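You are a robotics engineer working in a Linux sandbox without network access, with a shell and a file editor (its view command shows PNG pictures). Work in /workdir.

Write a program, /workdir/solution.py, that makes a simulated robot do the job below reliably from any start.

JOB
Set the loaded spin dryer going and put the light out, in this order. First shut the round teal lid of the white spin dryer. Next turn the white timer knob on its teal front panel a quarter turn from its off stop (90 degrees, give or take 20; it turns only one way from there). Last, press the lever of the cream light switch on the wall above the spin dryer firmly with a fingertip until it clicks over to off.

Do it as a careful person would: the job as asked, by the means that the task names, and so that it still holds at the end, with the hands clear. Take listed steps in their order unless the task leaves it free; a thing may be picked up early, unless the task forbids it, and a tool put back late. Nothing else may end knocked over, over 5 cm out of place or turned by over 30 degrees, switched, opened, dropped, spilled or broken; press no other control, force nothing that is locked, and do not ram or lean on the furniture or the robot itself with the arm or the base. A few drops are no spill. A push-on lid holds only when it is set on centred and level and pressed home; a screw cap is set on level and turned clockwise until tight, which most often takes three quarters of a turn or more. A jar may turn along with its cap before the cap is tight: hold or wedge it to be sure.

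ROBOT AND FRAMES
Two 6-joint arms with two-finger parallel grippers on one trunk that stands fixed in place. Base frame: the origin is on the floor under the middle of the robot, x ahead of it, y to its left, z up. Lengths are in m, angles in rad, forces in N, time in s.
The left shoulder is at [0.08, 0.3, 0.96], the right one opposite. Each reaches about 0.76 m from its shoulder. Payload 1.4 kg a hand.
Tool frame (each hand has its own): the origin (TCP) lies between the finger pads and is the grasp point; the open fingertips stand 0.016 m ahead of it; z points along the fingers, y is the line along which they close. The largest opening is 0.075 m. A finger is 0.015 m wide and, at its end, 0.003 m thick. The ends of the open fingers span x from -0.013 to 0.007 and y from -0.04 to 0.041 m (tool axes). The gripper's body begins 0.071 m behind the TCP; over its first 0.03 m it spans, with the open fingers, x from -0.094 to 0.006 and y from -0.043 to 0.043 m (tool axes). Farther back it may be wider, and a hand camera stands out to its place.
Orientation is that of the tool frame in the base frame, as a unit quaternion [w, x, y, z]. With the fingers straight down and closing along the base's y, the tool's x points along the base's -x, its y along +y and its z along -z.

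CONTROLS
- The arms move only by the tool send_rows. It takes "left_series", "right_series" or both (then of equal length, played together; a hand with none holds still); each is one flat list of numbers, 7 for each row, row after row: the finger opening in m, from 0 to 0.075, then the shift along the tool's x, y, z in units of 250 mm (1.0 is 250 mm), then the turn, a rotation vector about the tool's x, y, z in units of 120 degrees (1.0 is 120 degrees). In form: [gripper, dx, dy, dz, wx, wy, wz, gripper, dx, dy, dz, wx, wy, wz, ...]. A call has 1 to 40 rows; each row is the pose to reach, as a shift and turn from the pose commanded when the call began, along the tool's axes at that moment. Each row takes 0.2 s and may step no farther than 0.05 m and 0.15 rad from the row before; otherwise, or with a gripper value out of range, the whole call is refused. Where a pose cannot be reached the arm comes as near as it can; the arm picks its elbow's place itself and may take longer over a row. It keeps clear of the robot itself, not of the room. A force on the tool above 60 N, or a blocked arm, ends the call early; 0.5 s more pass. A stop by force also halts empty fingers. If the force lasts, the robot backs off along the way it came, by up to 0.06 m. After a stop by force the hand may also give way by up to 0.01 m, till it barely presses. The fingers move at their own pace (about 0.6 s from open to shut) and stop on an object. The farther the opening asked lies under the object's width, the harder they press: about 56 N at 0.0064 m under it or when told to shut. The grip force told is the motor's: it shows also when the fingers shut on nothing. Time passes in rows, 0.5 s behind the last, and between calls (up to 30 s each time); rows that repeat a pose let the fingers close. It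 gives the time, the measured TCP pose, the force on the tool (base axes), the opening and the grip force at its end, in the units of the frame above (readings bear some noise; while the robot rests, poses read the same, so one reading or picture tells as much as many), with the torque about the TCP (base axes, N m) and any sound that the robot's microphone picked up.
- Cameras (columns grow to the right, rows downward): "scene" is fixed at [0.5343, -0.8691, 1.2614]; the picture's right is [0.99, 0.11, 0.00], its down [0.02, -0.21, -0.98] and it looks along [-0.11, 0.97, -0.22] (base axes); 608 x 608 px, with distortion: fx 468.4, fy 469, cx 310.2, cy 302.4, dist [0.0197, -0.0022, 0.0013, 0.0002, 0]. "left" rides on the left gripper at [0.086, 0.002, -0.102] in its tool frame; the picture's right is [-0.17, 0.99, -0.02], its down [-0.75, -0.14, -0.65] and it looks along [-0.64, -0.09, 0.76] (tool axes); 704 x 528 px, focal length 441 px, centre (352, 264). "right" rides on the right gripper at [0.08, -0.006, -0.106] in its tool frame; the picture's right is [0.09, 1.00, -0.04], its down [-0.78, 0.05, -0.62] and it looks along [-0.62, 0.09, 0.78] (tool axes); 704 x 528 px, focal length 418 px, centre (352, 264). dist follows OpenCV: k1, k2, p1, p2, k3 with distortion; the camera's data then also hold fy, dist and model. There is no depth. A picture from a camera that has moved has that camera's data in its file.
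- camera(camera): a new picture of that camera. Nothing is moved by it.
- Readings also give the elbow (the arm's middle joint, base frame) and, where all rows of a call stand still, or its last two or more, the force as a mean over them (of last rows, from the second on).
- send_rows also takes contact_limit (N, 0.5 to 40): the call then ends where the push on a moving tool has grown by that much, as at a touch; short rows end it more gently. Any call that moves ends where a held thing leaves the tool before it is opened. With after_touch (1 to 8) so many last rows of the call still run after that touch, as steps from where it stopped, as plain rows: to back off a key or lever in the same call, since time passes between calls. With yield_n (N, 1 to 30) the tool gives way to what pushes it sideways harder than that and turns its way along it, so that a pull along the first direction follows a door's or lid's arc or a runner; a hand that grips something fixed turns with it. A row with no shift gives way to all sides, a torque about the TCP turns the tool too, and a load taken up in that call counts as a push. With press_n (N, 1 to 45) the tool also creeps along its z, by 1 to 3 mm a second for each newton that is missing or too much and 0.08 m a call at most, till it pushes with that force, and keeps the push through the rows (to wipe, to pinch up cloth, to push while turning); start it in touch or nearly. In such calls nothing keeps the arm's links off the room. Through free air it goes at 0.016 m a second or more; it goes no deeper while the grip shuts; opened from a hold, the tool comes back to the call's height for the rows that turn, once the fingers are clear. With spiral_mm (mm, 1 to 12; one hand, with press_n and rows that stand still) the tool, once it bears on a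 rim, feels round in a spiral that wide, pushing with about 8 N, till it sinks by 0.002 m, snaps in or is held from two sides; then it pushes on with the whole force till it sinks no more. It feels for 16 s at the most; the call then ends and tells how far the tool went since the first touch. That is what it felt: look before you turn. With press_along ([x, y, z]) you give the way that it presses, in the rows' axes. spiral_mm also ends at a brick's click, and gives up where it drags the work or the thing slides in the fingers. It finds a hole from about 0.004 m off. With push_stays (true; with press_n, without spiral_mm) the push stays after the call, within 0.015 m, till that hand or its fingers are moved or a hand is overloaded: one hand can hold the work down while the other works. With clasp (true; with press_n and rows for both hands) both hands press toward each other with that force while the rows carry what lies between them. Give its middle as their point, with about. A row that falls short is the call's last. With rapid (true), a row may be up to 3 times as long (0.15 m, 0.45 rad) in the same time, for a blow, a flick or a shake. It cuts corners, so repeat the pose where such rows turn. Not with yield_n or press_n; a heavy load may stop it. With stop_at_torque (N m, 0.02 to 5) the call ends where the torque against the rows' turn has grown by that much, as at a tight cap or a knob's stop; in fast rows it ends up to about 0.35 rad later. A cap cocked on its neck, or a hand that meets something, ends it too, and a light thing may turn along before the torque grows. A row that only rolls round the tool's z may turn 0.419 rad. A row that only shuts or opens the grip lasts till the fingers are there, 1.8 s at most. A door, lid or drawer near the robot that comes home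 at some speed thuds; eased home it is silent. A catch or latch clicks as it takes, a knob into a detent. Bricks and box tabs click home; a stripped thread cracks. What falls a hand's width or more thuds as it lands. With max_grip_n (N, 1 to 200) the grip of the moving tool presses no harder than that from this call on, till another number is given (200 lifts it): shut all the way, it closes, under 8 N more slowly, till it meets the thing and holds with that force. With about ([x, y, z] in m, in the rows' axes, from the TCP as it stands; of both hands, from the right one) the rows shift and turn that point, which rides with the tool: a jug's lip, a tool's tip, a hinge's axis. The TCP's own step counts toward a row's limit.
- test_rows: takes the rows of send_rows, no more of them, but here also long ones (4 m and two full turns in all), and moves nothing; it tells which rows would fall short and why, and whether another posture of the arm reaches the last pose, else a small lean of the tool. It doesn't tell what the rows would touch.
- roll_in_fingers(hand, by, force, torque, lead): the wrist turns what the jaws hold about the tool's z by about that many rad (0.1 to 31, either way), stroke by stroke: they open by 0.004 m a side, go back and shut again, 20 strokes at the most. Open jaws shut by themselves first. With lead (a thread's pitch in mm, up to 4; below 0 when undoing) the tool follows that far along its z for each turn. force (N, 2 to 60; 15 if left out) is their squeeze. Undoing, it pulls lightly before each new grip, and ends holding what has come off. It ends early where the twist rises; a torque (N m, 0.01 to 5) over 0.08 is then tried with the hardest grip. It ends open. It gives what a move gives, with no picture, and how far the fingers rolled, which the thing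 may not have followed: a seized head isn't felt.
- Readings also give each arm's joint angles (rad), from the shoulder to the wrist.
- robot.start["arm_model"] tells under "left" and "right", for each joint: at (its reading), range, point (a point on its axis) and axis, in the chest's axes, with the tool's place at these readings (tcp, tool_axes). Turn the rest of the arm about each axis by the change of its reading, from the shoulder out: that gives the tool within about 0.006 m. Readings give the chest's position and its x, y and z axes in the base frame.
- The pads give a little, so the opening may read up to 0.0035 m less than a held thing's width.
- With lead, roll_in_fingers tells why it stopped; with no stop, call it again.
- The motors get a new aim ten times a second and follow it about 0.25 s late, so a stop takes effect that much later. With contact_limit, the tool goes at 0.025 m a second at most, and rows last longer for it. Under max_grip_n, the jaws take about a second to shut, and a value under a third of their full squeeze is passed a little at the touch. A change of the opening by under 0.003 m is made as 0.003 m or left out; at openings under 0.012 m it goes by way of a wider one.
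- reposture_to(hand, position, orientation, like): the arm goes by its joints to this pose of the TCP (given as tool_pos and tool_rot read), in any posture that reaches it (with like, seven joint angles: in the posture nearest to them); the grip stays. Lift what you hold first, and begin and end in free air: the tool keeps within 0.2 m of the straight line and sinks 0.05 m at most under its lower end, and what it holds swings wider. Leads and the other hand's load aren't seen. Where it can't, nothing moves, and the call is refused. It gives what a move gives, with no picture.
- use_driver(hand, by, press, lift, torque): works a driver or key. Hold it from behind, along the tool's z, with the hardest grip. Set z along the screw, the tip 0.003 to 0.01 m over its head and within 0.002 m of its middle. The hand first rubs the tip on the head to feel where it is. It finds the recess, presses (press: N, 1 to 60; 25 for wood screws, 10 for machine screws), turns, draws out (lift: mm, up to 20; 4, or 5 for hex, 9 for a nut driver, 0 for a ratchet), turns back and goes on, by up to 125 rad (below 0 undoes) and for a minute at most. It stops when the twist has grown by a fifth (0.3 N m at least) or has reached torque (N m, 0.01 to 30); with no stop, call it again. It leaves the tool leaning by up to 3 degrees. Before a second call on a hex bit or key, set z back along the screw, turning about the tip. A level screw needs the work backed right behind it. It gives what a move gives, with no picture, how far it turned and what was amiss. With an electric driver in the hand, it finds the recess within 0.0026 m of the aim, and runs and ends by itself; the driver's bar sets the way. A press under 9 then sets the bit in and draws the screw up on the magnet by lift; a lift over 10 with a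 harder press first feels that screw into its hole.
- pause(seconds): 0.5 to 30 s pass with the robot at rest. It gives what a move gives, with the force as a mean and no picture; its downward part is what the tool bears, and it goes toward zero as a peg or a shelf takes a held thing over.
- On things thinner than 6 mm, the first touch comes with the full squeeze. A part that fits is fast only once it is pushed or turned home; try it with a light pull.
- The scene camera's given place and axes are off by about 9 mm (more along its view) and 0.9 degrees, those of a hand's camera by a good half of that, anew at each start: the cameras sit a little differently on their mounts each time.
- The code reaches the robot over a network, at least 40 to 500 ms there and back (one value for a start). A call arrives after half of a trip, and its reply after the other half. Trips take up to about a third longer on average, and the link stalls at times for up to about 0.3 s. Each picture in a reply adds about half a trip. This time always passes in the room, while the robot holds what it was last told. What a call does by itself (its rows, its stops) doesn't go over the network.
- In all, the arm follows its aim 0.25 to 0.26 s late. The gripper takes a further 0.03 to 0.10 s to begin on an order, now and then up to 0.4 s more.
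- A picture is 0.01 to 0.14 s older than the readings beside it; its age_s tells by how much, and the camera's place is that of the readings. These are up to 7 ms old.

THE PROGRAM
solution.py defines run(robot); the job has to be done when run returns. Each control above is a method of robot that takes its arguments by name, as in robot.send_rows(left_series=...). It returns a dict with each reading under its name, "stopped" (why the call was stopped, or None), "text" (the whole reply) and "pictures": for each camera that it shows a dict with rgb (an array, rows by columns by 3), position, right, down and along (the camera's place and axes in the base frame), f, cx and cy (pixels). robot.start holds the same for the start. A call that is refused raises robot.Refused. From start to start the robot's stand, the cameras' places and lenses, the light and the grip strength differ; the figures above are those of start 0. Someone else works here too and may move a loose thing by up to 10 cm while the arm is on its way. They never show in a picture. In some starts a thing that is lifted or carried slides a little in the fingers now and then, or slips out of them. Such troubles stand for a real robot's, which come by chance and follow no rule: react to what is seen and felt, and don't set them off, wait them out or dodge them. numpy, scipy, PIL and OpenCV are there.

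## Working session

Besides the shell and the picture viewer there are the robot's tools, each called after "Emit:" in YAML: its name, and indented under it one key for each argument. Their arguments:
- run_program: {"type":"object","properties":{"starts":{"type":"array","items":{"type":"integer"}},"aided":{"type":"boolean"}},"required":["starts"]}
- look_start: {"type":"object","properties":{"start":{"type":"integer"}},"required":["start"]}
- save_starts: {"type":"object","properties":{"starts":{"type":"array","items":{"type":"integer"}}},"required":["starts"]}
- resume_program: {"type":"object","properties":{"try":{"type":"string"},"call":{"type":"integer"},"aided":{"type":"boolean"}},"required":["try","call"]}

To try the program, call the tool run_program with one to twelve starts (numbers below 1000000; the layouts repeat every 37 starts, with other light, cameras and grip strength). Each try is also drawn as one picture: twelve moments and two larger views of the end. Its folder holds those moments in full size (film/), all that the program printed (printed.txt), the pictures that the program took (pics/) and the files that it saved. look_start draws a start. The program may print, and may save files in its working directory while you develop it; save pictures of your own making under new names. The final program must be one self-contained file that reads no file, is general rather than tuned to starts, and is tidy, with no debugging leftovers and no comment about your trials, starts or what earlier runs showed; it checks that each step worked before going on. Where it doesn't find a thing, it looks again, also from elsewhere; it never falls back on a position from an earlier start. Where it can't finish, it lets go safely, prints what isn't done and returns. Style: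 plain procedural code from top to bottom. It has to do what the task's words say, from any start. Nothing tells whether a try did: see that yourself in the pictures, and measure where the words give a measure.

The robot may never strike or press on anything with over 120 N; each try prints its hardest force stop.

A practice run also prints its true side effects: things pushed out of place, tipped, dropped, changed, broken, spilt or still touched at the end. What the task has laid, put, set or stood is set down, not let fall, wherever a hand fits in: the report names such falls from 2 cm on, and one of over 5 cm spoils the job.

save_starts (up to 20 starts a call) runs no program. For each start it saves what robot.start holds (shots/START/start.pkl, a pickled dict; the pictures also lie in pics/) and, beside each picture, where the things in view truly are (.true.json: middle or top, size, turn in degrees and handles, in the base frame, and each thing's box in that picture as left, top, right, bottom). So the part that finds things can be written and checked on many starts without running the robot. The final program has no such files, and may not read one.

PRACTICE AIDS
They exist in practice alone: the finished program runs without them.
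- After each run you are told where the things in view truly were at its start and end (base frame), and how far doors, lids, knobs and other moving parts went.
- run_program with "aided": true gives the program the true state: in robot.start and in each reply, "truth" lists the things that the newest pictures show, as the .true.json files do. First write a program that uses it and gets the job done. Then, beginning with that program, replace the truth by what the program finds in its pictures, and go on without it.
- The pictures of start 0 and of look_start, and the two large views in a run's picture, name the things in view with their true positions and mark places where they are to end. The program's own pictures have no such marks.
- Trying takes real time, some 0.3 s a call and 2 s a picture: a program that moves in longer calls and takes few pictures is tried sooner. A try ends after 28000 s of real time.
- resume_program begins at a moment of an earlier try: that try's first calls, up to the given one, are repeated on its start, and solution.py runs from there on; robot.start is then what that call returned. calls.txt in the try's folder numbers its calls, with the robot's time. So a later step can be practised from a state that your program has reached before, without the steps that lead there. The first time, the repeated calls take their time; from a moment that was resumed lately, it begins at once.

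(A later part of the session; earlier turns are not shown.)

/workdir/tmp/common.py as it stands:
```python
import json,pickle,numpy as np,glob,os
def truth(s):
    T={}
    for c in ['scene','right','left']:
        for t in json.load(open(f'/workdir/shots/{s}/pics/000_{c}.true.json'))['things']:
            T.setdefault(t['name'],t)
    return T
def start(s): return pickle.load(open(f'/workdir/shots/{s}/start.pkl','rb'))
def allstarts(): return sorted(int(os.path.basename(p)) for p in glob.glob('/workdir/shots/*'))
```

```bash
cd /workdir && python3 -c "
import cv2,numpy as np
rows=[]
for s in [4,15,26]:
    ims=[cv2.imread(f'shots/{s}/pics/000_{c}.png') for c in ['scene','left','right']]
    ims[0]=cv2.resize(ims[0],(528,528))
    rows.append(np.hstack(ims))
cv2.imwrite('tmp/m0.png',np.vstack(rows))
"
```

```text
(no output)
```

View /workdir/tmp/m0.png

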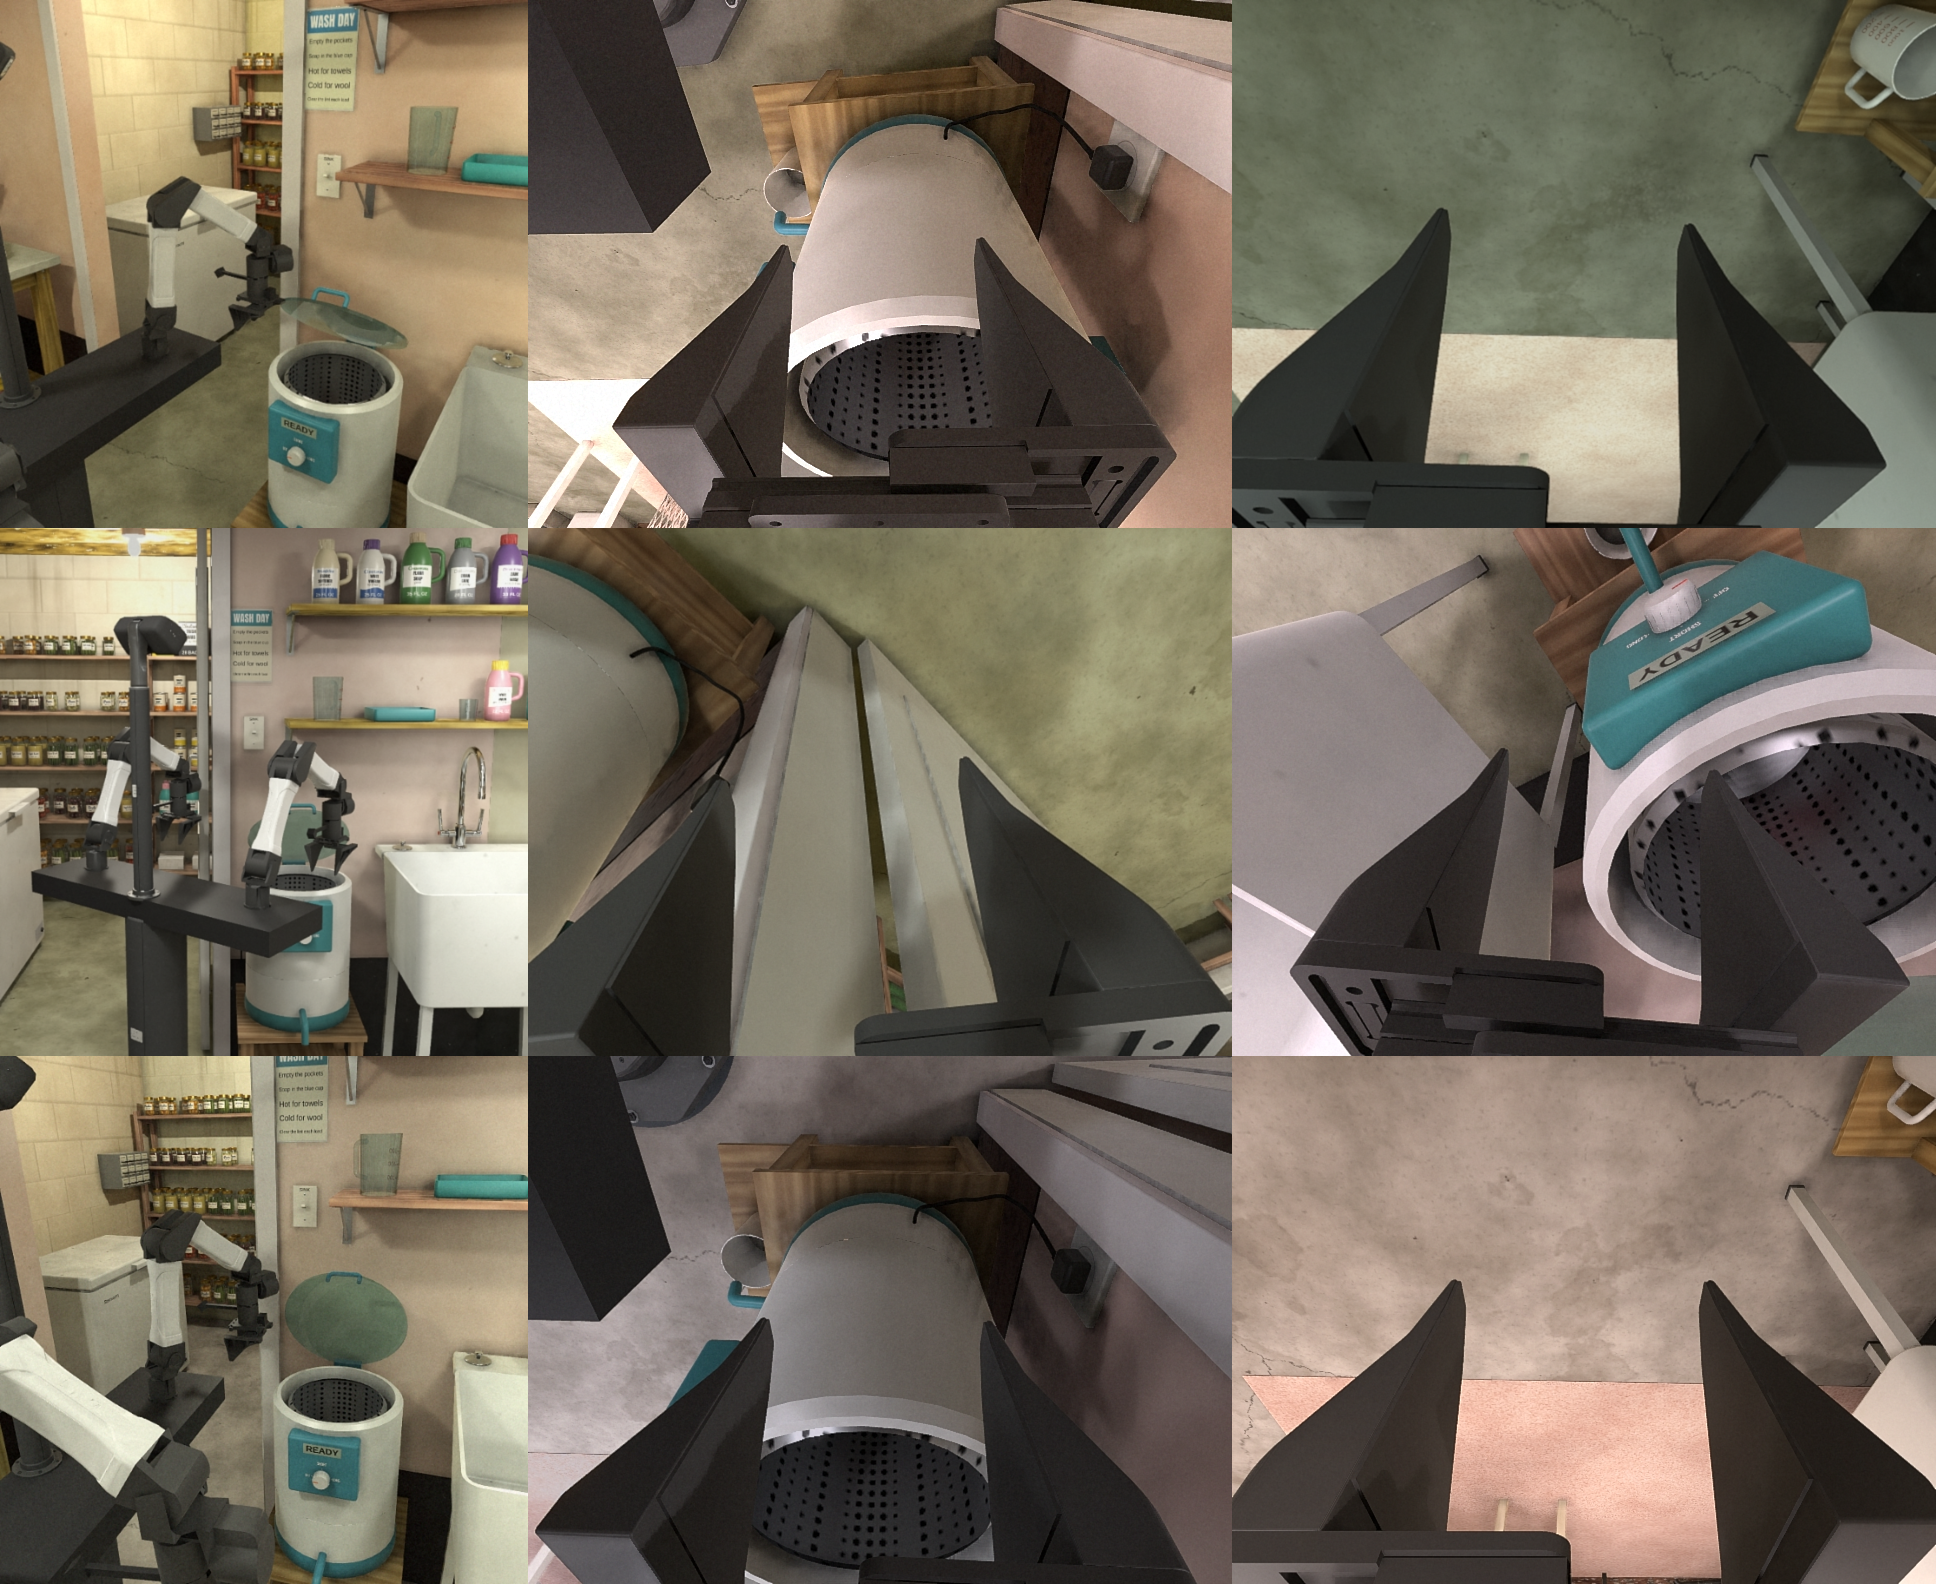

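```bash
cd /workdir && python3 -c "
import cv2,numpy as np
def crop(s,x0,y0,w,c='scene'):
    im=cv2.imread(f'shots/{s}/pics/000_{c}.png')[y0:y0+w,x0:x0+w]
    return cv2.resize(im,(640,640),interpolation=cv2.INTER_CUBIC)
g=lambda im:(255*(im/255.)**0.55).astype(np.uint8)
cv2.imwrite('tmp/m0.png',np.vstack([np.hstack([g(crop(0,130,260,260)),g(crop(6,0,340,250))]),np.hstack([crop(7,265,140,80),crop(4,290,310,260)])]))
"
```

```text
(no output)
```

View /workdir/tmp/m0.png

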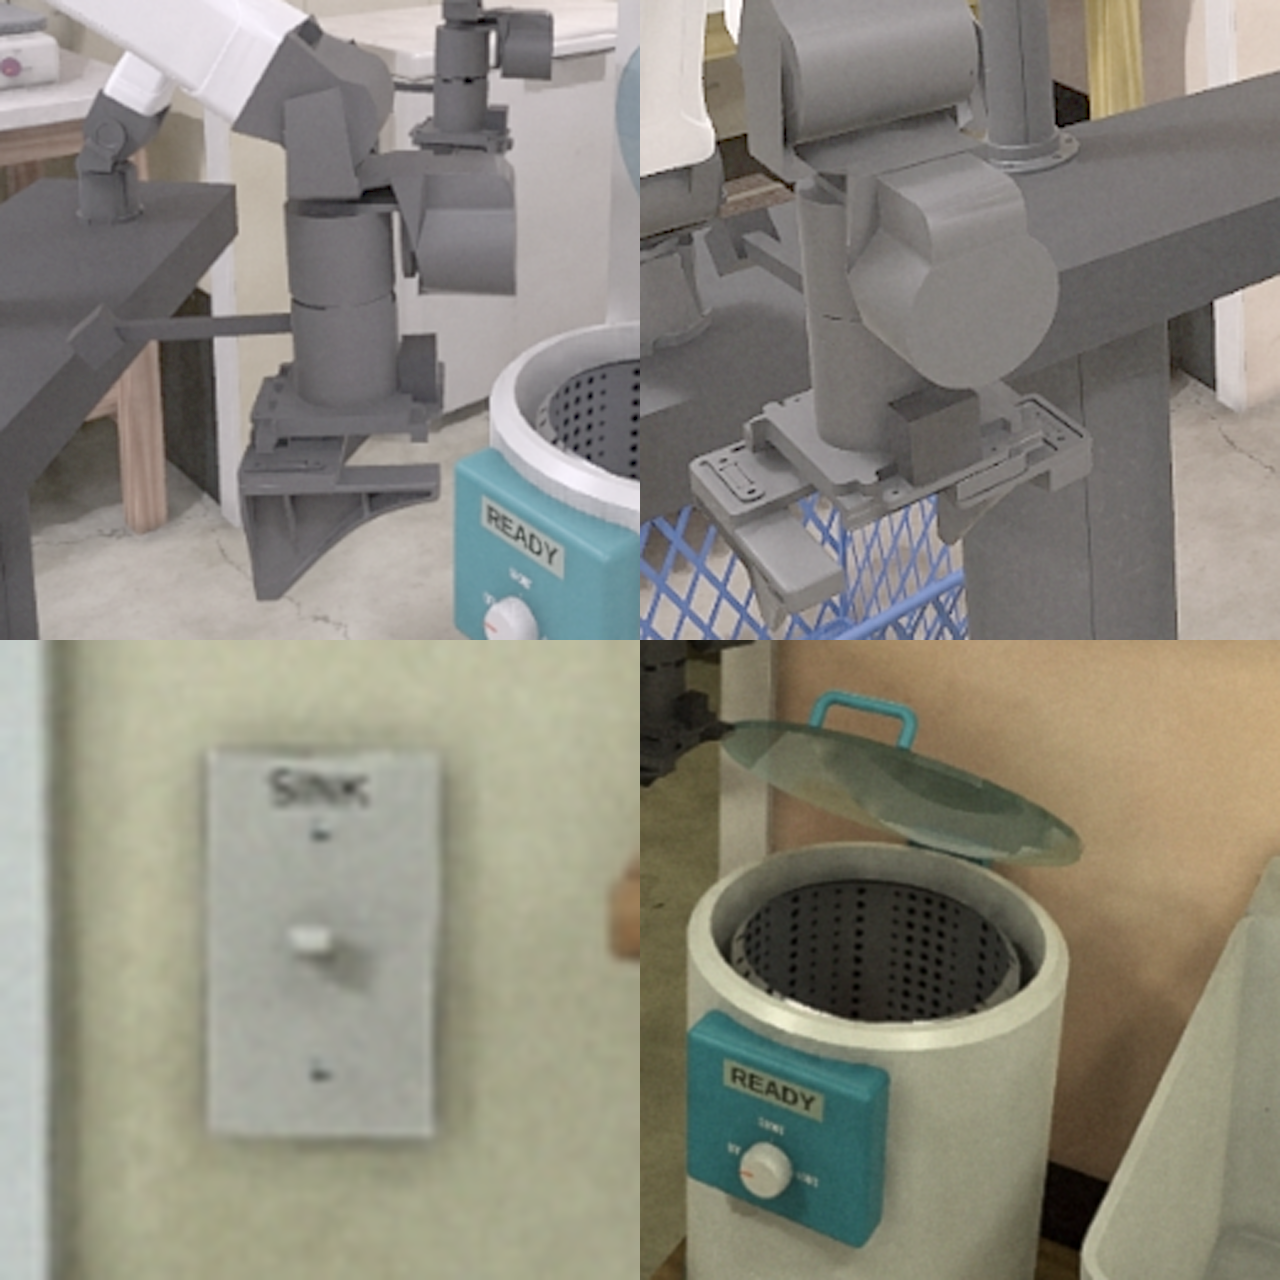

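```bash
cd /workdir/tmp && cat >> common.py <<'E'
import cv2
np.set_printoptions(precision=4,suppress=True,linewidth=200)
def frame_of(T):
    L=T['spin dryer lid'];K=T['spin dryer timer']
    v=np.array(L['pivot'])-K['pivot']; a=np.arctan2(v[1],v[0])
    return np.array(K['pivot']),a
def Rz(a): return np.array([[np.cos(a),-np.sin(a),0],[np.sin(a),np.cos(a),0],[0,0,1]])
def proj(p,X):
    d=X-p['position']; z=d@p['along']; x=d@p['right']/z; y=d@p['down']/z
    if 'dist' in p:
        k1,k2,p1,p2,k3=p['dist']; r2=x*x+y*y; g=1+k1*r2+k2*r2**2+k3*r2**3
        x,y=x*g+2*p1*x*y+p2*(r2+2*x*x), y*g+p1*(r2+2*y*y)+2*p2*x*y
    return np.stack([p['f']*x+p['cx'],p.get('fy',p['f'])*y+p['cy']],-1)
def rect(p,o,u,v,ur,vr,res):
    U,V=np.meshgrid(np.arange(*ur,res),np.arange(*vr,res))
    q=proj(p,o+U[...,None]*u+V[...,None]*v).astype(np.float32)
    return cv2.remap(p['rgb'],q[...,0],q[...,1],cv2.INTER_CUBIC)[...,::-1]
E
python3 -c "
from common import *
print({ (start(s)['pictures'][c].get('model'),c) for s in range(40) for c in ['scene','left','right']})
print([start(s)['pictures']['scene'].get('dist') for s in range(8)])
rows=[]
for s in [26,4,15]:
    d=start(s);o,a=frame_of(truth(s));R=Rz(a);p=d['pictures']['scene']
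    rows.append(np.hstack([rect(p,o,-R[:,1],-R[:,2],(-.15,.15),(-.15,.15),.0005)[:600,:600],rect(p,o+R@[.195,0,.135],-R[:,1],-R[:,0],(-.3,.3),(-.3,.3),.001)[:600,:600],rect(p,o+R@[.41,0,.575],-R[:,1],-R[:,2],(-.6,.6),(-.6,.6),.002)[:600,:600]]))
cv2.imwrite('m0.png',np.vstack(rows))
"
```

```text
{(None, 'right'), ('radial', 'scene'), (None, 'left')}
[array([ 0.0197, -0.0022,  0.0013,  0.0002,  0.    ]), array([ 0.0808, -0.0133,  0.0009,  0.0003,  0.    ]), array([ 0.0894, -0.0236, -0.0019,  0.0011,  0.    ]), array([ 0.0189, -0.0012, -0.0006, -0.0012,  0.    ]), array([ 0.0147,  0.001 , -0.0013, -0.0002,  0.    ]), array([ 0.0633,  0.0031,  0.0003, -0.001 ,  0.    ]), array([ 0.0458, -0.0269,  0.0005, -0.0017,  0.    ]), array([ 0.0383, -0.0149, -0.0015, -0.0001,  0.    ])]
```

View /workdir/tmp/m0.png

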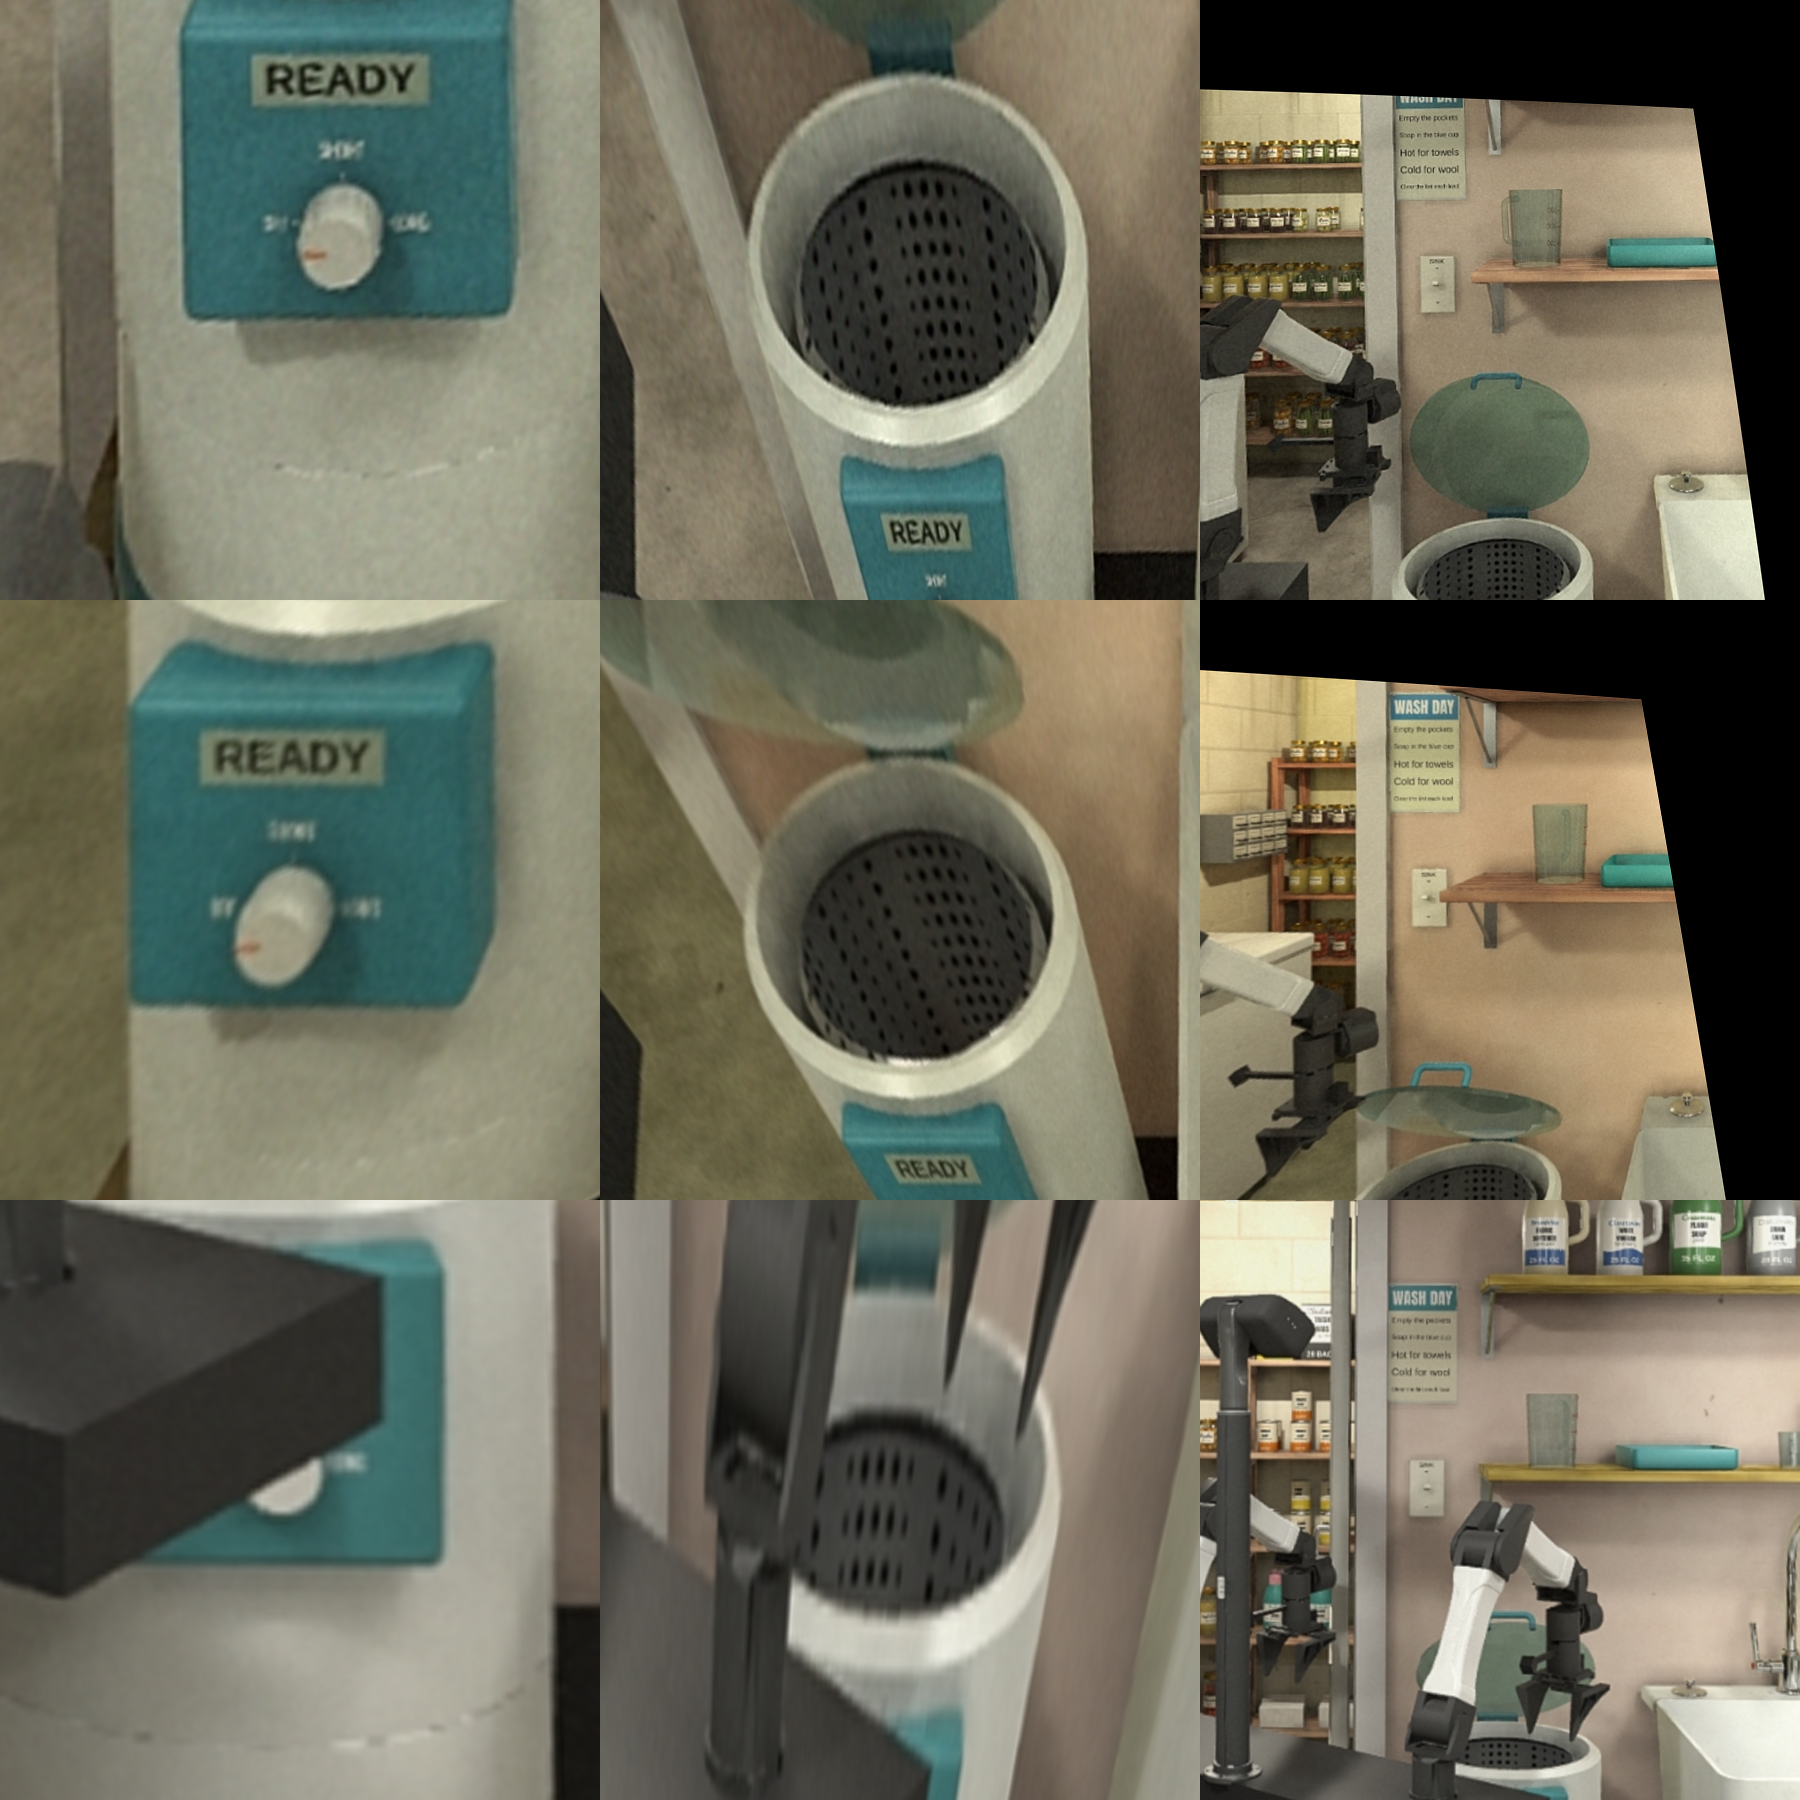

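```bash
mkdir -p /workdir/dev && cd /workdir/dev && cat > kin.py <<'E'
import numpy as np
import cv2
from scipy.spatial.transform import Rotation

UP = np.array([0.0, 0.0, 1.0])
FOOT = {"left": np.array([0.06, 0.3, 0.96]), "right": np.array([0.06, -0.3, 0.96])}
SHOULDER, UPPER, FORE, FORE_BEND, WRIST = 0.02, 0.264, 0.2523, 0.240, 0.074
HAND_Z, HAND_X = 0.1665, 0.044
LOW = np.array([-2.58, -1.536, 0.035, -1.536, -1.536, -2.059])
HIGH = np.array([2.58, 2.059, 3.054, 1.536, 1.536, 2.059])

def unit(v):
    v = np.asarray(v, float)
    return v / np.linalg.norm(v, axis=-1, keepdims=True)

def turn(v):
    return Rotation.from_rotvec(v).as_matrix()

def forward(hand, q):
    q = np.asarray(q, float)
    c, s = np.cos(q[..., 0]), np.sin(q[..., 0])
    out, side = np.stack([c, s, 0 * c], -1), np.stack([-s, c, 0 * c], -1)
    def lean(a):
        return np.sin(a)[..., None] * out + np.cos(a)[..., None] * UP
    shoulder = FOOT[hand] + SHOULDER * out
    elbow = shoulder + UPPER * lean(q[..., 1])
    knuckle = elbow + FORE * lean(q[..., 1] + q[..., 2] - FORE_BEND)
    link = lean(q[..., 1] + q[..., 2] + q[..., 3])
    wrist = knuckle + WRIST * link
    z = np.cos(q[..., 4:5]) * link + np.sin(q[..., 4:5]) * side
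    x0 = np.cross(side, link)
    x = np.cos(q[..., 5:6]) * x0 + np.sin(q[..., 5:6]) * np.cross(z, x0)
    return wrist + HAND_Z * z + HAND_X * x, np.stack([x, np.cross(z, x), z], -1), (shoulder, elbow, knuckle, wrist, x0)

def inverse(hand, pos, rot):
    x, z = rot[..., 0], rot[..., 2]
    w = pos - HAND_Z * z - HAND_X * x - FOOT[hand]
    q0 = np.arctan2(w[..., 1], w[..., 0])
    c, s = np.cos(q0), np.sin(q0)
    out, side = np.stack([c, s, 0 * c], -1), np.stack([-s, c, 0 * c], -1)
    q4 = np.arcsin(np.clip((z * side).sum(-1), -1, 1))
    pitch = (np.arctan2((z * out).sum(-1), z[..., 2]) + 1.0) % (2 * np.pi) - 1.0
    r = np.hypot(w[..., 0], w[..., 1]) - SHOULDER - WRIST * np.sin(pitch)
    h = w[..., 2] - WRIST * np.cos(pitch)
    bend = np.arccos(np.clip((r * r + h * h - UPPER ** 2 - FORE ** 2) / (2 * UPPER * FORE), -1, 1))
    q1 = np.arctan2(r, h) - np.arctan2(FORE * np.sin(bend), UPPER + FORE * np.cos(bend))
    q2 = bend + FORE_BEND
    x0 = np.cross(side, np.sin(pitch)[..., None] * out + np.cos(pitch)[..., None] * UP)
    q5 = np.arctan2((x * np.cross(z, x0)).sum(-1), (x * x0).sum(-1))
    q = np.stack([q0, q1, q2, pitch - q1 - q2, q4, q5], -1)
    spare = np.minimum(np.minimum(q - LOW, HIGH - q).min(-1), bend - 0.25)
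    return q, spare
E
cat > ex_lib.py <<'E'
import pickle
np.set_printoptions(precision=4,suppress=True,linewidth=200)
def pose_of(r,hand):
    w,x,y,z=r[hand+"_tool_rot"]
    return np.array(r[hand+"_tool_pos"]),Rotation.from_quat([x,y,z,w]).as_matrix()
def quat(R):
    x,y,z,w=Rotation.from_matrix(R).as_quat(); return [float(w),float(x),float(y),float(z)]
def true_frame(r):
    T={t['name']:t for t in (r['truth']['things'] if isinstance(r['truth'],dict) else r['truth'])}
    L=T['spin dryer lid'];K=T['spin dryer timer']
    v=np.array(L['pivot'])-K['pivot']; a=np.arctan2(v[1],v[0])
    return np.array(K['pivot']),turn(UP*a),np.radians(L['now'])
def rows_for(cmd,poses,gap):
    out=[]
    for p,R in poses:
        out+= [gap]+list(cmd[1].T@(p-cmd[0])/0.25)+list(Rotation.from_matrix(cmd[1].T@R).as_rotvec()/np.radians(120))
    return [float(v) for v in out]
def jpath(hand,qa,qb):
    n=2
    while True:
        P,R,_=forward(hand,np.linspace(qa,qb,n))
        if np.linalg.norm(np.diff(P,axis=0),axis=1).max()<0.04 and Rotation.from_matrix(R[:-1].transpose(0,2,1)@R[1:]).magnitude().max()<0.12: return list(zip(P[1:],R[1:]))
        n+=1
def aim(z,xhint):
    z=unit(z);x=unit(xhint-z*(z@xhint));return np.stack([x,np.cross(z,x),z],-1)
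E
cat > ex1.py <<'E'
def run(robot):
    r=robot.start
    print(type(r['truth']),r['truth'])
    o,D,lid=true_frame(r)
    log=[]
    cmd={}
    for h in ['left','right']:
        p,R=pose_of(r,h)
        print(h,inverse(h,p,R),r[h+'_joint angles'])
        p=p+[0,0,0.05]
        r=robot.reposture_to(hand=h,position=p.tolist(),orientation=quat(R)); cmd[h]=(p,R)
        print(p,r['text'],list(r))
    def go(h,p,R,gap=0.075):
        qb,m=inverse(h,p,R); print('go',h,p,qb,m)
        if m<0: return
        r=robot.send_rows(**{h+'_series':rows_for(cmd[h],jpath(h,inverse(h,*cmd[h])[0],qb),gap)})
        cmd[h]=(p,R)
        pm,Rm=pose_of(r,h)
        print('  err',pm-p,Rotation.from_matrix(Rm@R.T).as_rotvec(),r['stopped'],r[h+'_joint angles'],r[h+'_contact_force'],list(r['pictures']),r['time_s'])
        r=robot.camera(camera=h); log.append(r)
        pm,Rm=pose_of(r,h)
        print('  err',pm-p,Rotation.from_matrix(Rm@R.T).as_rotvec(),r['time_s'])
        return r
    for t,b in [(60,.16),(45,.1),(40,.04)]:
        t=np.radians(t)
        R=D@aim(np.array([np.cos(t),0,-np.sin(t)]),-UP)
        r=go('right',o+D@[-b,0,0.02+b*.5],R) or r
    print(r['text'])
    print(robot.test_rows(right_series=[0.075,0,0,-2,0,0,0])['text'])
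    log.append(robot.camera(camera='scene'))
    S=o+D@[.408,.14,.575]
    z=unit((S-FOOT['left'])*[1,1,0])
    p,R,_=forward('left',[np.arctan2(z[1],z[0]),-.5,2.0,0.5,0,0])
    go('left',p,R)
    go('left',S-z*.15,aim(z-UP*.2,-UP))
    go('left',S-z*.08,aim(z,-UP))
    go('left',S-z*.06,aim(z,-UP),0.0)
    log.append(robot.camera(camera='scene'))
    pickle.dump(log,open('log.pkl','wb'))
E
cat kin.py ex_lib.py ex1.py > ../solution.py
```

```text
(no output)
```

Emit:
run_program:
  starts: [0]
  aided: true

```text
start 0: the program crashed; ended at 4 s after 4 calls; force stops 0; side effects: none; picture: runs/003_start0/film.png
truly, at the start (base frame, m): spin dryer lid middle [0.728, 0.126, 0.97], turned to 68.3 degrees (shut 0.0, open 88.0); spin dryer timer middle [0.517, -0.089, 0.673], turned to 0.0 degrees (shut 0.0, open 180.0); sink light switch middle [0.704, 0.301, 1.251], turned to 36.0 degrees (shut 0.0, open 36.0); spin dryer plug middle [0.68, 0.333, 0.618], turned -45.0 degrees; spin dryer basket middle [0.661, 0.058, 0.624], turned to 0.0 degrees (shut 0.0, open 360.0)
truly, at the end (base frame, m): spin dryer lid middle [0.728, 0.126, 0.97], turned to 68.3 degrees (shut 0.0, open 88.0); spin dryer timer middle [0.517, -0.089, 0.673], turned to 0.0 degrees (shut 0.0, open 180.0); sink light switch middle [0.704, 0.301, 1.251], turned to 36.0 degrees (shut 0.0, open 36.0); spin dryer basket middle [0.661, 0.058, 0.624], turned to 0.0 degrees (shut 0.0, open 360.0); spin dryer plug middle [0.68, 0.333, 0.618], turned -45.0 degrees
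truly, parts that move: spin dryer lid turns from 0 (shut) to 88 (open) degrees: 68.3 at the start, 68.3 to 68.3 on the way, 68.3 at the end; spin dryer timer turns from 0 (shut) to 180 (open) degrees: 0 at the start, 0 to 0 on the way, 0 at the end; sink light switch turns from 0 (shut) to 36 (open) degrees: 36 at the start, 36 to 36 on the way, 36 at the end; spin dryer basket turns from 0 (shut) to 360 (open) degrees: 0 at the start, 0 to 0 on the way, 0 at the end
ext', 'time_s', 'left_tool_pos', 'left_tool_rot', 'left_contact_force', 'left_moment', 'left_finger_gap', 'left_gripper_force', 'left_joint angles', 'left_elbow', 'right_tool_pos', 'right_tool_rot', 'right_contact_force', 'right_moment', 'right_finger_gap', 'right_gripper_force', 'right_joint angles', 'right_elbow', 'chest position', 'chest axes', 'truth', 'pictures']
right (array([ 0.0063,  0.4665,  1.6318,  1.0553, -0.008 , -0.0017]), np.float64(0.48068738987100246)) [0.005, 0.468, 0.0, 1.63, 1.056, 1.578, -0.003]
[ 0.3938 -0.2993  0.9343] time_s: 1.8
left_tool_pos: [0.3961, 0.2967, 0.9298]
left_tool_rot: [-0.006, 0.006, 1.0, -0.004]
left_contact_force: [0.8, 0.6, -1.8]
left_moment: [0.01, -0.05, 0.01]
left_finger_gap: 0.075
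left_gripper_force: 0.2
left_joint angles: [0.007, 0.442, 0.0, 1.485, 1.227, 1.564, -0.005]
left_elbow: [0.1932, 0.2991, 1.1988]
right_tool_pos: [0.3924, -0.2991, 0.9292]
right_tool_rot: [-0.013, -0.005, 1.0, -0.003]
right_contact_force: [0.2, 0.6, -2.0]
right_moment: [-0.03, -0.07, -0.02]
right_finger_gap: 0.075
right_gripper_force: 0.0
right_joint angles: [0.007, 0.44, 0.0, 1.494, 1.234, 1.578, -0.003]
right_elbow: [0.1921, -0.299, 1.199]
chest position: [-0.0, 0.0001, 0.9601]
chest axes: [[1.0, 0.0, 0.0], [0.0, 1.0, 0.0], [0.0, 0.0, 1.0]] ['stopped', 'text', 'time_s', 'left_tool_pos', 'left_tool_rot', 'left_contact_force', 'left_moment', 'left_finger_gap', 'left_gripper_force', 'left_joint angles', 'left_elbow', 'right_tool_pos', 'right_tool_rot', 'right_contact_force', 'right_moment', 'right_finger_gap', 'right_gripper_force', 'right_joint angles', 'right_elbow', 'chest position', 'chest axes', 'truth', 'pictures']
go right [ 0.4118 -0.195   0.773 ] [ 0.2237  0.4429  2.2375  0.0086  0.273  -0.5064] 0.8164734272527743
  err [ 0.0029 -0.0011  0.0041] [-0.0005 -0.0044 -0.0078] None [0.22, 0.436, 0.0, 2.229, 0.019, 1.3, -0.504] [2.4, 0.3, 0.4] [] 4.2
Traceback (most recent call last):
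  File "solution.py", line 104, in run
    r=go('right',o+D@[-b,0,0.02+b*.5],R) or r
      ~~^^^^^^^^^^^^^^^^^^^^^^^^^^^^^^^^
  File "solution.py", line 98, in go
    pm,Rm=pose_of(r,h)
          ~~~~~~~^^^^^
  File "solution.py", line 56, in pose_of
    w,x,y,z=r[hand+"_tool_rot"]
            ~^^^^^^^^^^^^^^^^^^
KeyError: 'right_tool_rot'
```

```bash
cd /workdir/dev && python3 - <<'E'
s=open('ex1.py').read()
s=s.replace("r=robot.camera(camera=h); log.append(r)","c=robot.camera(camera=h); print(list(c),c['text']); r=robot.pause(seconds=0.5); log.append((r,c))")
open('ex1.py','w').write(s)
E
cat kin.py ex_lib.py ex1.py > ../solution.py
```

```text
(no output)
```

Emit:
run_program:
  starts: [0]
  aided: true

```text
start 0: the program ran to its end; ended at 23 s after 26 calls; force stops 0; side effects: none; picture: runs/004_start0/film.png
truly, at the start (base frame, m): spin dryer lid middle [0.728, 0.126, 0.97], turned to 68.3 degrees (shut 0.0, open 88.0); spin dryer timer middle [0.517, -0.089, 0.673], turned to 0.0 degrees (shut 0.0, open 180.0); sink light switch middle [0.704, 0.301, 1.251], turned to 36.0 degrees (shut 0.0, open 36.0); spin dryer plug middle [0.68, 0.333, 0.618], turned -45.0 degrees; spin dryer basket middle [0.661, 0.058, 0.624], turned to 0.0 degrees (shut 0.0, open 360.0)
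truly, at the end (base frame, m): spin dryer lid middle [0.728, 0.126, 0.97], turned to 68.3 degrees (shut 0.0, open 88.0); spin dryer timer middle [0.517, -0.089, 0.673], turned to 0.0 degrees (shut 0.0, open 180.0); sink light switch middle [0.704, 0.301, 1.251], turned to 36.0 degrees (shut 0.0, open 36.0); measuring jug middle [0.764, 0.133, 1.368], turned 93.0 degrees; spin dryer basket middle [0.661, 0.058, 0.624], turned to 0.0 degrees (shut 0.0, open 360.0)
truly, parts that move: spin dryer lid turns from 0 (shut) to 88 (open) degrees: 68.3 at the start, 68.3 to 68.3 on the way, 68.3 at the end; spin dryer timer turns from 0 (shut) to 180 (open) degrees: 0 at the start, 0 to 0 on the way, 0 at the end; sink light switch turns from 0 (shut) to 36 (open) degrees: 36 at the start, 36 to 36 on the way, 36 at the end; spin dryer basket turns from 0 (shut) to 360 (open) degrees: 0 at the start, 0 to 0 on the way, 0 at the end
0.0008  0.0012] 10.3
time_s: 10.3
left_tool_pos: [0.3966, 0.297, 0.9298]
left_tool_rot: [-0.005, 0.005, 1.0, -0.003]
left_contact_force: [0.5, -1.2, -1.3]
left_mean force: [-0.67, -0.33, -1.81]
left_moment: [-0.01, -0.02, -0.04]
left_finger_gap: 0.075
left_gripper_force: 0.0
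left_joint angles: [0.007, 0.442, 0.0, 1.485, 1.225, 1.564, -0.005]
left_elbow: [0.1932, 0.2991, 1.1988]
right_tool_pos: [0.4953, -0.1114, 0.7163]
right_tool_rot: [0.39, -0.351, 0.836, 0.163]
right_contact_force: [-2.3, -0.6, 2.8]
right_mean force: [-2.32, -1.4, 2.88]
right_moment: [0.02, 0.08, 0.07]
right_finger_gap: 0.075
right_gripper_force: 0.0
right_joint angles: [0.312, 0.852, 0.0, 2.07, -0.593, 1.208, -0.325]
right_elbow: [0.268, -0.2331, 1.1341]
chest position: [-0.0, 0.0001, 0.9601]
chest axes: [[1.0, 0.0, 0.0], [0.0, 1.0, 0.0], [0.0, 0.0, 1.0]]
right hand would fall short: row 1 (row 1: joint 4 at its end (1 is at the shoulder); short by 0.028 m and 0.0 rad; no clear posture reaches the last pose from here; it does with the tool turned by [-0.122, -0.122, -0.192] rad about the base axes)
go left [0.394  0.3041 1.1287] [ 0.0123 -0.5     2.      0.5    -0.      0.    ] 1.0359999999999998
  err [ 0.0018 -0.0018 -0.0002] [ 0.0001  0.0055 -0.005 ] None [-0.007, -0.49, 0.0, 1.993, 0.503, 1.569, 0.0] [1.3, 0.0, 3.3] [] 13.2
['stopped', 'text', 'taken', 'truth', 'pictures'] taken
  err [ 0.0017 -0.0018 -0.0001] [-0.0016  0.0055 -0.0061] 14.4
go left [0.5605 0.3061 1.248 ] [ 0.0123  0.1109  1.2224  0.4348 -0.     -0.    ] 0.7324403419602215
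  err [-0.0017 -0.0002  0.0001] [-0.0004 -0.002  -0.0023] None [-0.012, 0.105, 0.0, 1.23, 0.433, 1.569, 0.0] [-0.2, -0.5, 0.4] [] 16.5
['stopped', 'text', 'taken', 'truth', 'pictures'] taken
  err [-0.0017 -0.0002  0.    ] [-0.0002 -0.0005  0.0006] 17.8
go left [0.6305 0.307  1.248 ] [ 0.0123  0.2679  1.231   0.0719 -0.     -0.    ] 0.7410358007218596
  err [-0.0027 -0.0013 -0.0018] [-0.0015  0.0113 -0.0023] None [-0.01, 0.26, 0.0, 1.237, 0.086, 1.571, 0.0] [-9.3, -0.3, -5.6] [] 18.8
['stopped', 'text', 'taken', 'truth', 'pictures'] taken
  err [-0.0028 -0.001  -0.0019] [-0.0001  0.0113 -0.0009] 20.0
go left [0.6505 0.3072 1.248 ] [ 0.0123  0.3573  1.1112  0.1023 -0.     -0.    ] 0.621196093500486
  err [-0.0019 -0.0011  0.0043] [ 0.0001 -0.0085 -0.0009] None [-0.01, 0.353, 0.0, 1.108, 0.103, 1.571, 0.0] [-4.4, -0.7, -2.7] [] 21.3
['stopped', 'text', 'taken', 'truth', 'pictures'] taken
  err [-0.0019 -0.0011  0.0043] [ 0.0001 -0.0085 -0.0009] 22.6
```

```bash
cd /workdir/runs/004_start0 && ls . pics film && grep -A3 "^go" printed.txt | grep -v taken | head -12; cat > /workdir/tmp/mont.py <<'E'
import sys,cv2,numpy as np
def mont(ims,cols,w=None,out='/workdir/tmp/m0.png'):
    if w: ims=[cv2.resize(i,(w,int(i.shape[0]*w/i.shape[1])),interpolation=cv2.INTER_AREA) for i in ims]
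    H=max(i.shape[0] for i in ims);W=max(i.shape[1] for i in ims)
    rows=-(-len(ims)//cols); M=np.zeros((rows*H,cols*W,3),np.uint8)
    for k,i in enumerate(ims): M[k//cols*H:k//cols*H+i.shape[0],k%cols*W:k%cols*W+i.shape[1]]=i
    cv2.imwrite(out,M)
if __name__=='__main__':
    mont([cv2.imread(f) for f in sys.argv[3:]],int(sys.argv[1]),int(sys.argv[2]))
E
python3 /workdir/tmp/mont.py 3 0 pics/*right.png pics/*left.png
```

```text
.:
calls.txt
film
film.png
log.pkl
pics
printed.txt
solution.py

film:
00_0s.png
01_5s.png
02_5s.png
03_11s.png
04_11s.png
05_17s.png
06_17s.png
07_23s.png
08_23s.png
09_23s.png
10_23s.png
11_23s.png

pics:
000_left.json
000_left.png
000_right.json
000_right.png
000_scene.json
000_scene.png
004_right.json
004_right.png
008_right.json
008_right.png
011_right.json
011_right.png
014_scene.json
014_scene.png
016_left.json
016_left.png
020_left.json
020_left.png
023_left.json
023_left.png
026_left.json
026_left.png
029_scene.json
029_scene.png
go right [ 0.4118 -0.195   0.773 ] [ 0.2237  0.4429  2.2375  0.0086  0.273  -0.5064] 0.8164734272527743
  err [ 0.0028 -0.0009  0.004 ] [ 0.0029 -0.0077 -0.007 ] None [0.22, 0.435, 0.0, 2.232, 0.014, 1.3, -0.501] [3.2, -0.5, 0.7] [] 4.2
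  err [ 0.0024 -0.001   0.0037] [ 0.002  -0.0054 -0.0075] 5.4
go right [ 0.4538 -0.1523  0.743 ] [ 0.2527  0.643   2.254  -0.4642  0.3724 -0.4013] 0.8000391258975221
  err [ 0.0028 -0.0011  0.0036] [-0.0034 -0.0056 -0.0023] None [0.251, 0.634, 0.0, 2.25, -0.456, 1.201, -0.407] [-0.3, -0.5, 2.3] [] 6.6
  err [ 0.0028 -0.0012  0.0036] [-0.0038 -0.0066  0.0001] 8.1
go right [ 0.4959 -0.1095  0.713 ] [ 0.316   0.8648  2.0626 -0.5997  0.3596 -0.3209] 0.9363033750718173
  err [-0.0006 -0.0019  0.0032] [-0.0002 -0.0004 -0.0005] None [0.312, 0.852, 0.0, 2.07, -0.593, 1.208, -0.325] [-4.0, -2.8, 3.7] [] 9.1
  err [-0.0006 -0.0019  0.0033] [-0.001  -0.0008  0.0012] 10.3
--
go left [0.394  0.3041 1.1287] [ 0.0123 -0.5     2.      0.5    -0.      0.    ] 1.0359999999999998
  err [ 0.0018 -0.0018 -0.0002] [ 0.0001  0.0055 -0.005 ] None [-0.007, -0.49, 0.0, 1.993, 0.503, 1.569, 0.0] [1.3, 0.0, 3.3] [] 13.2
```

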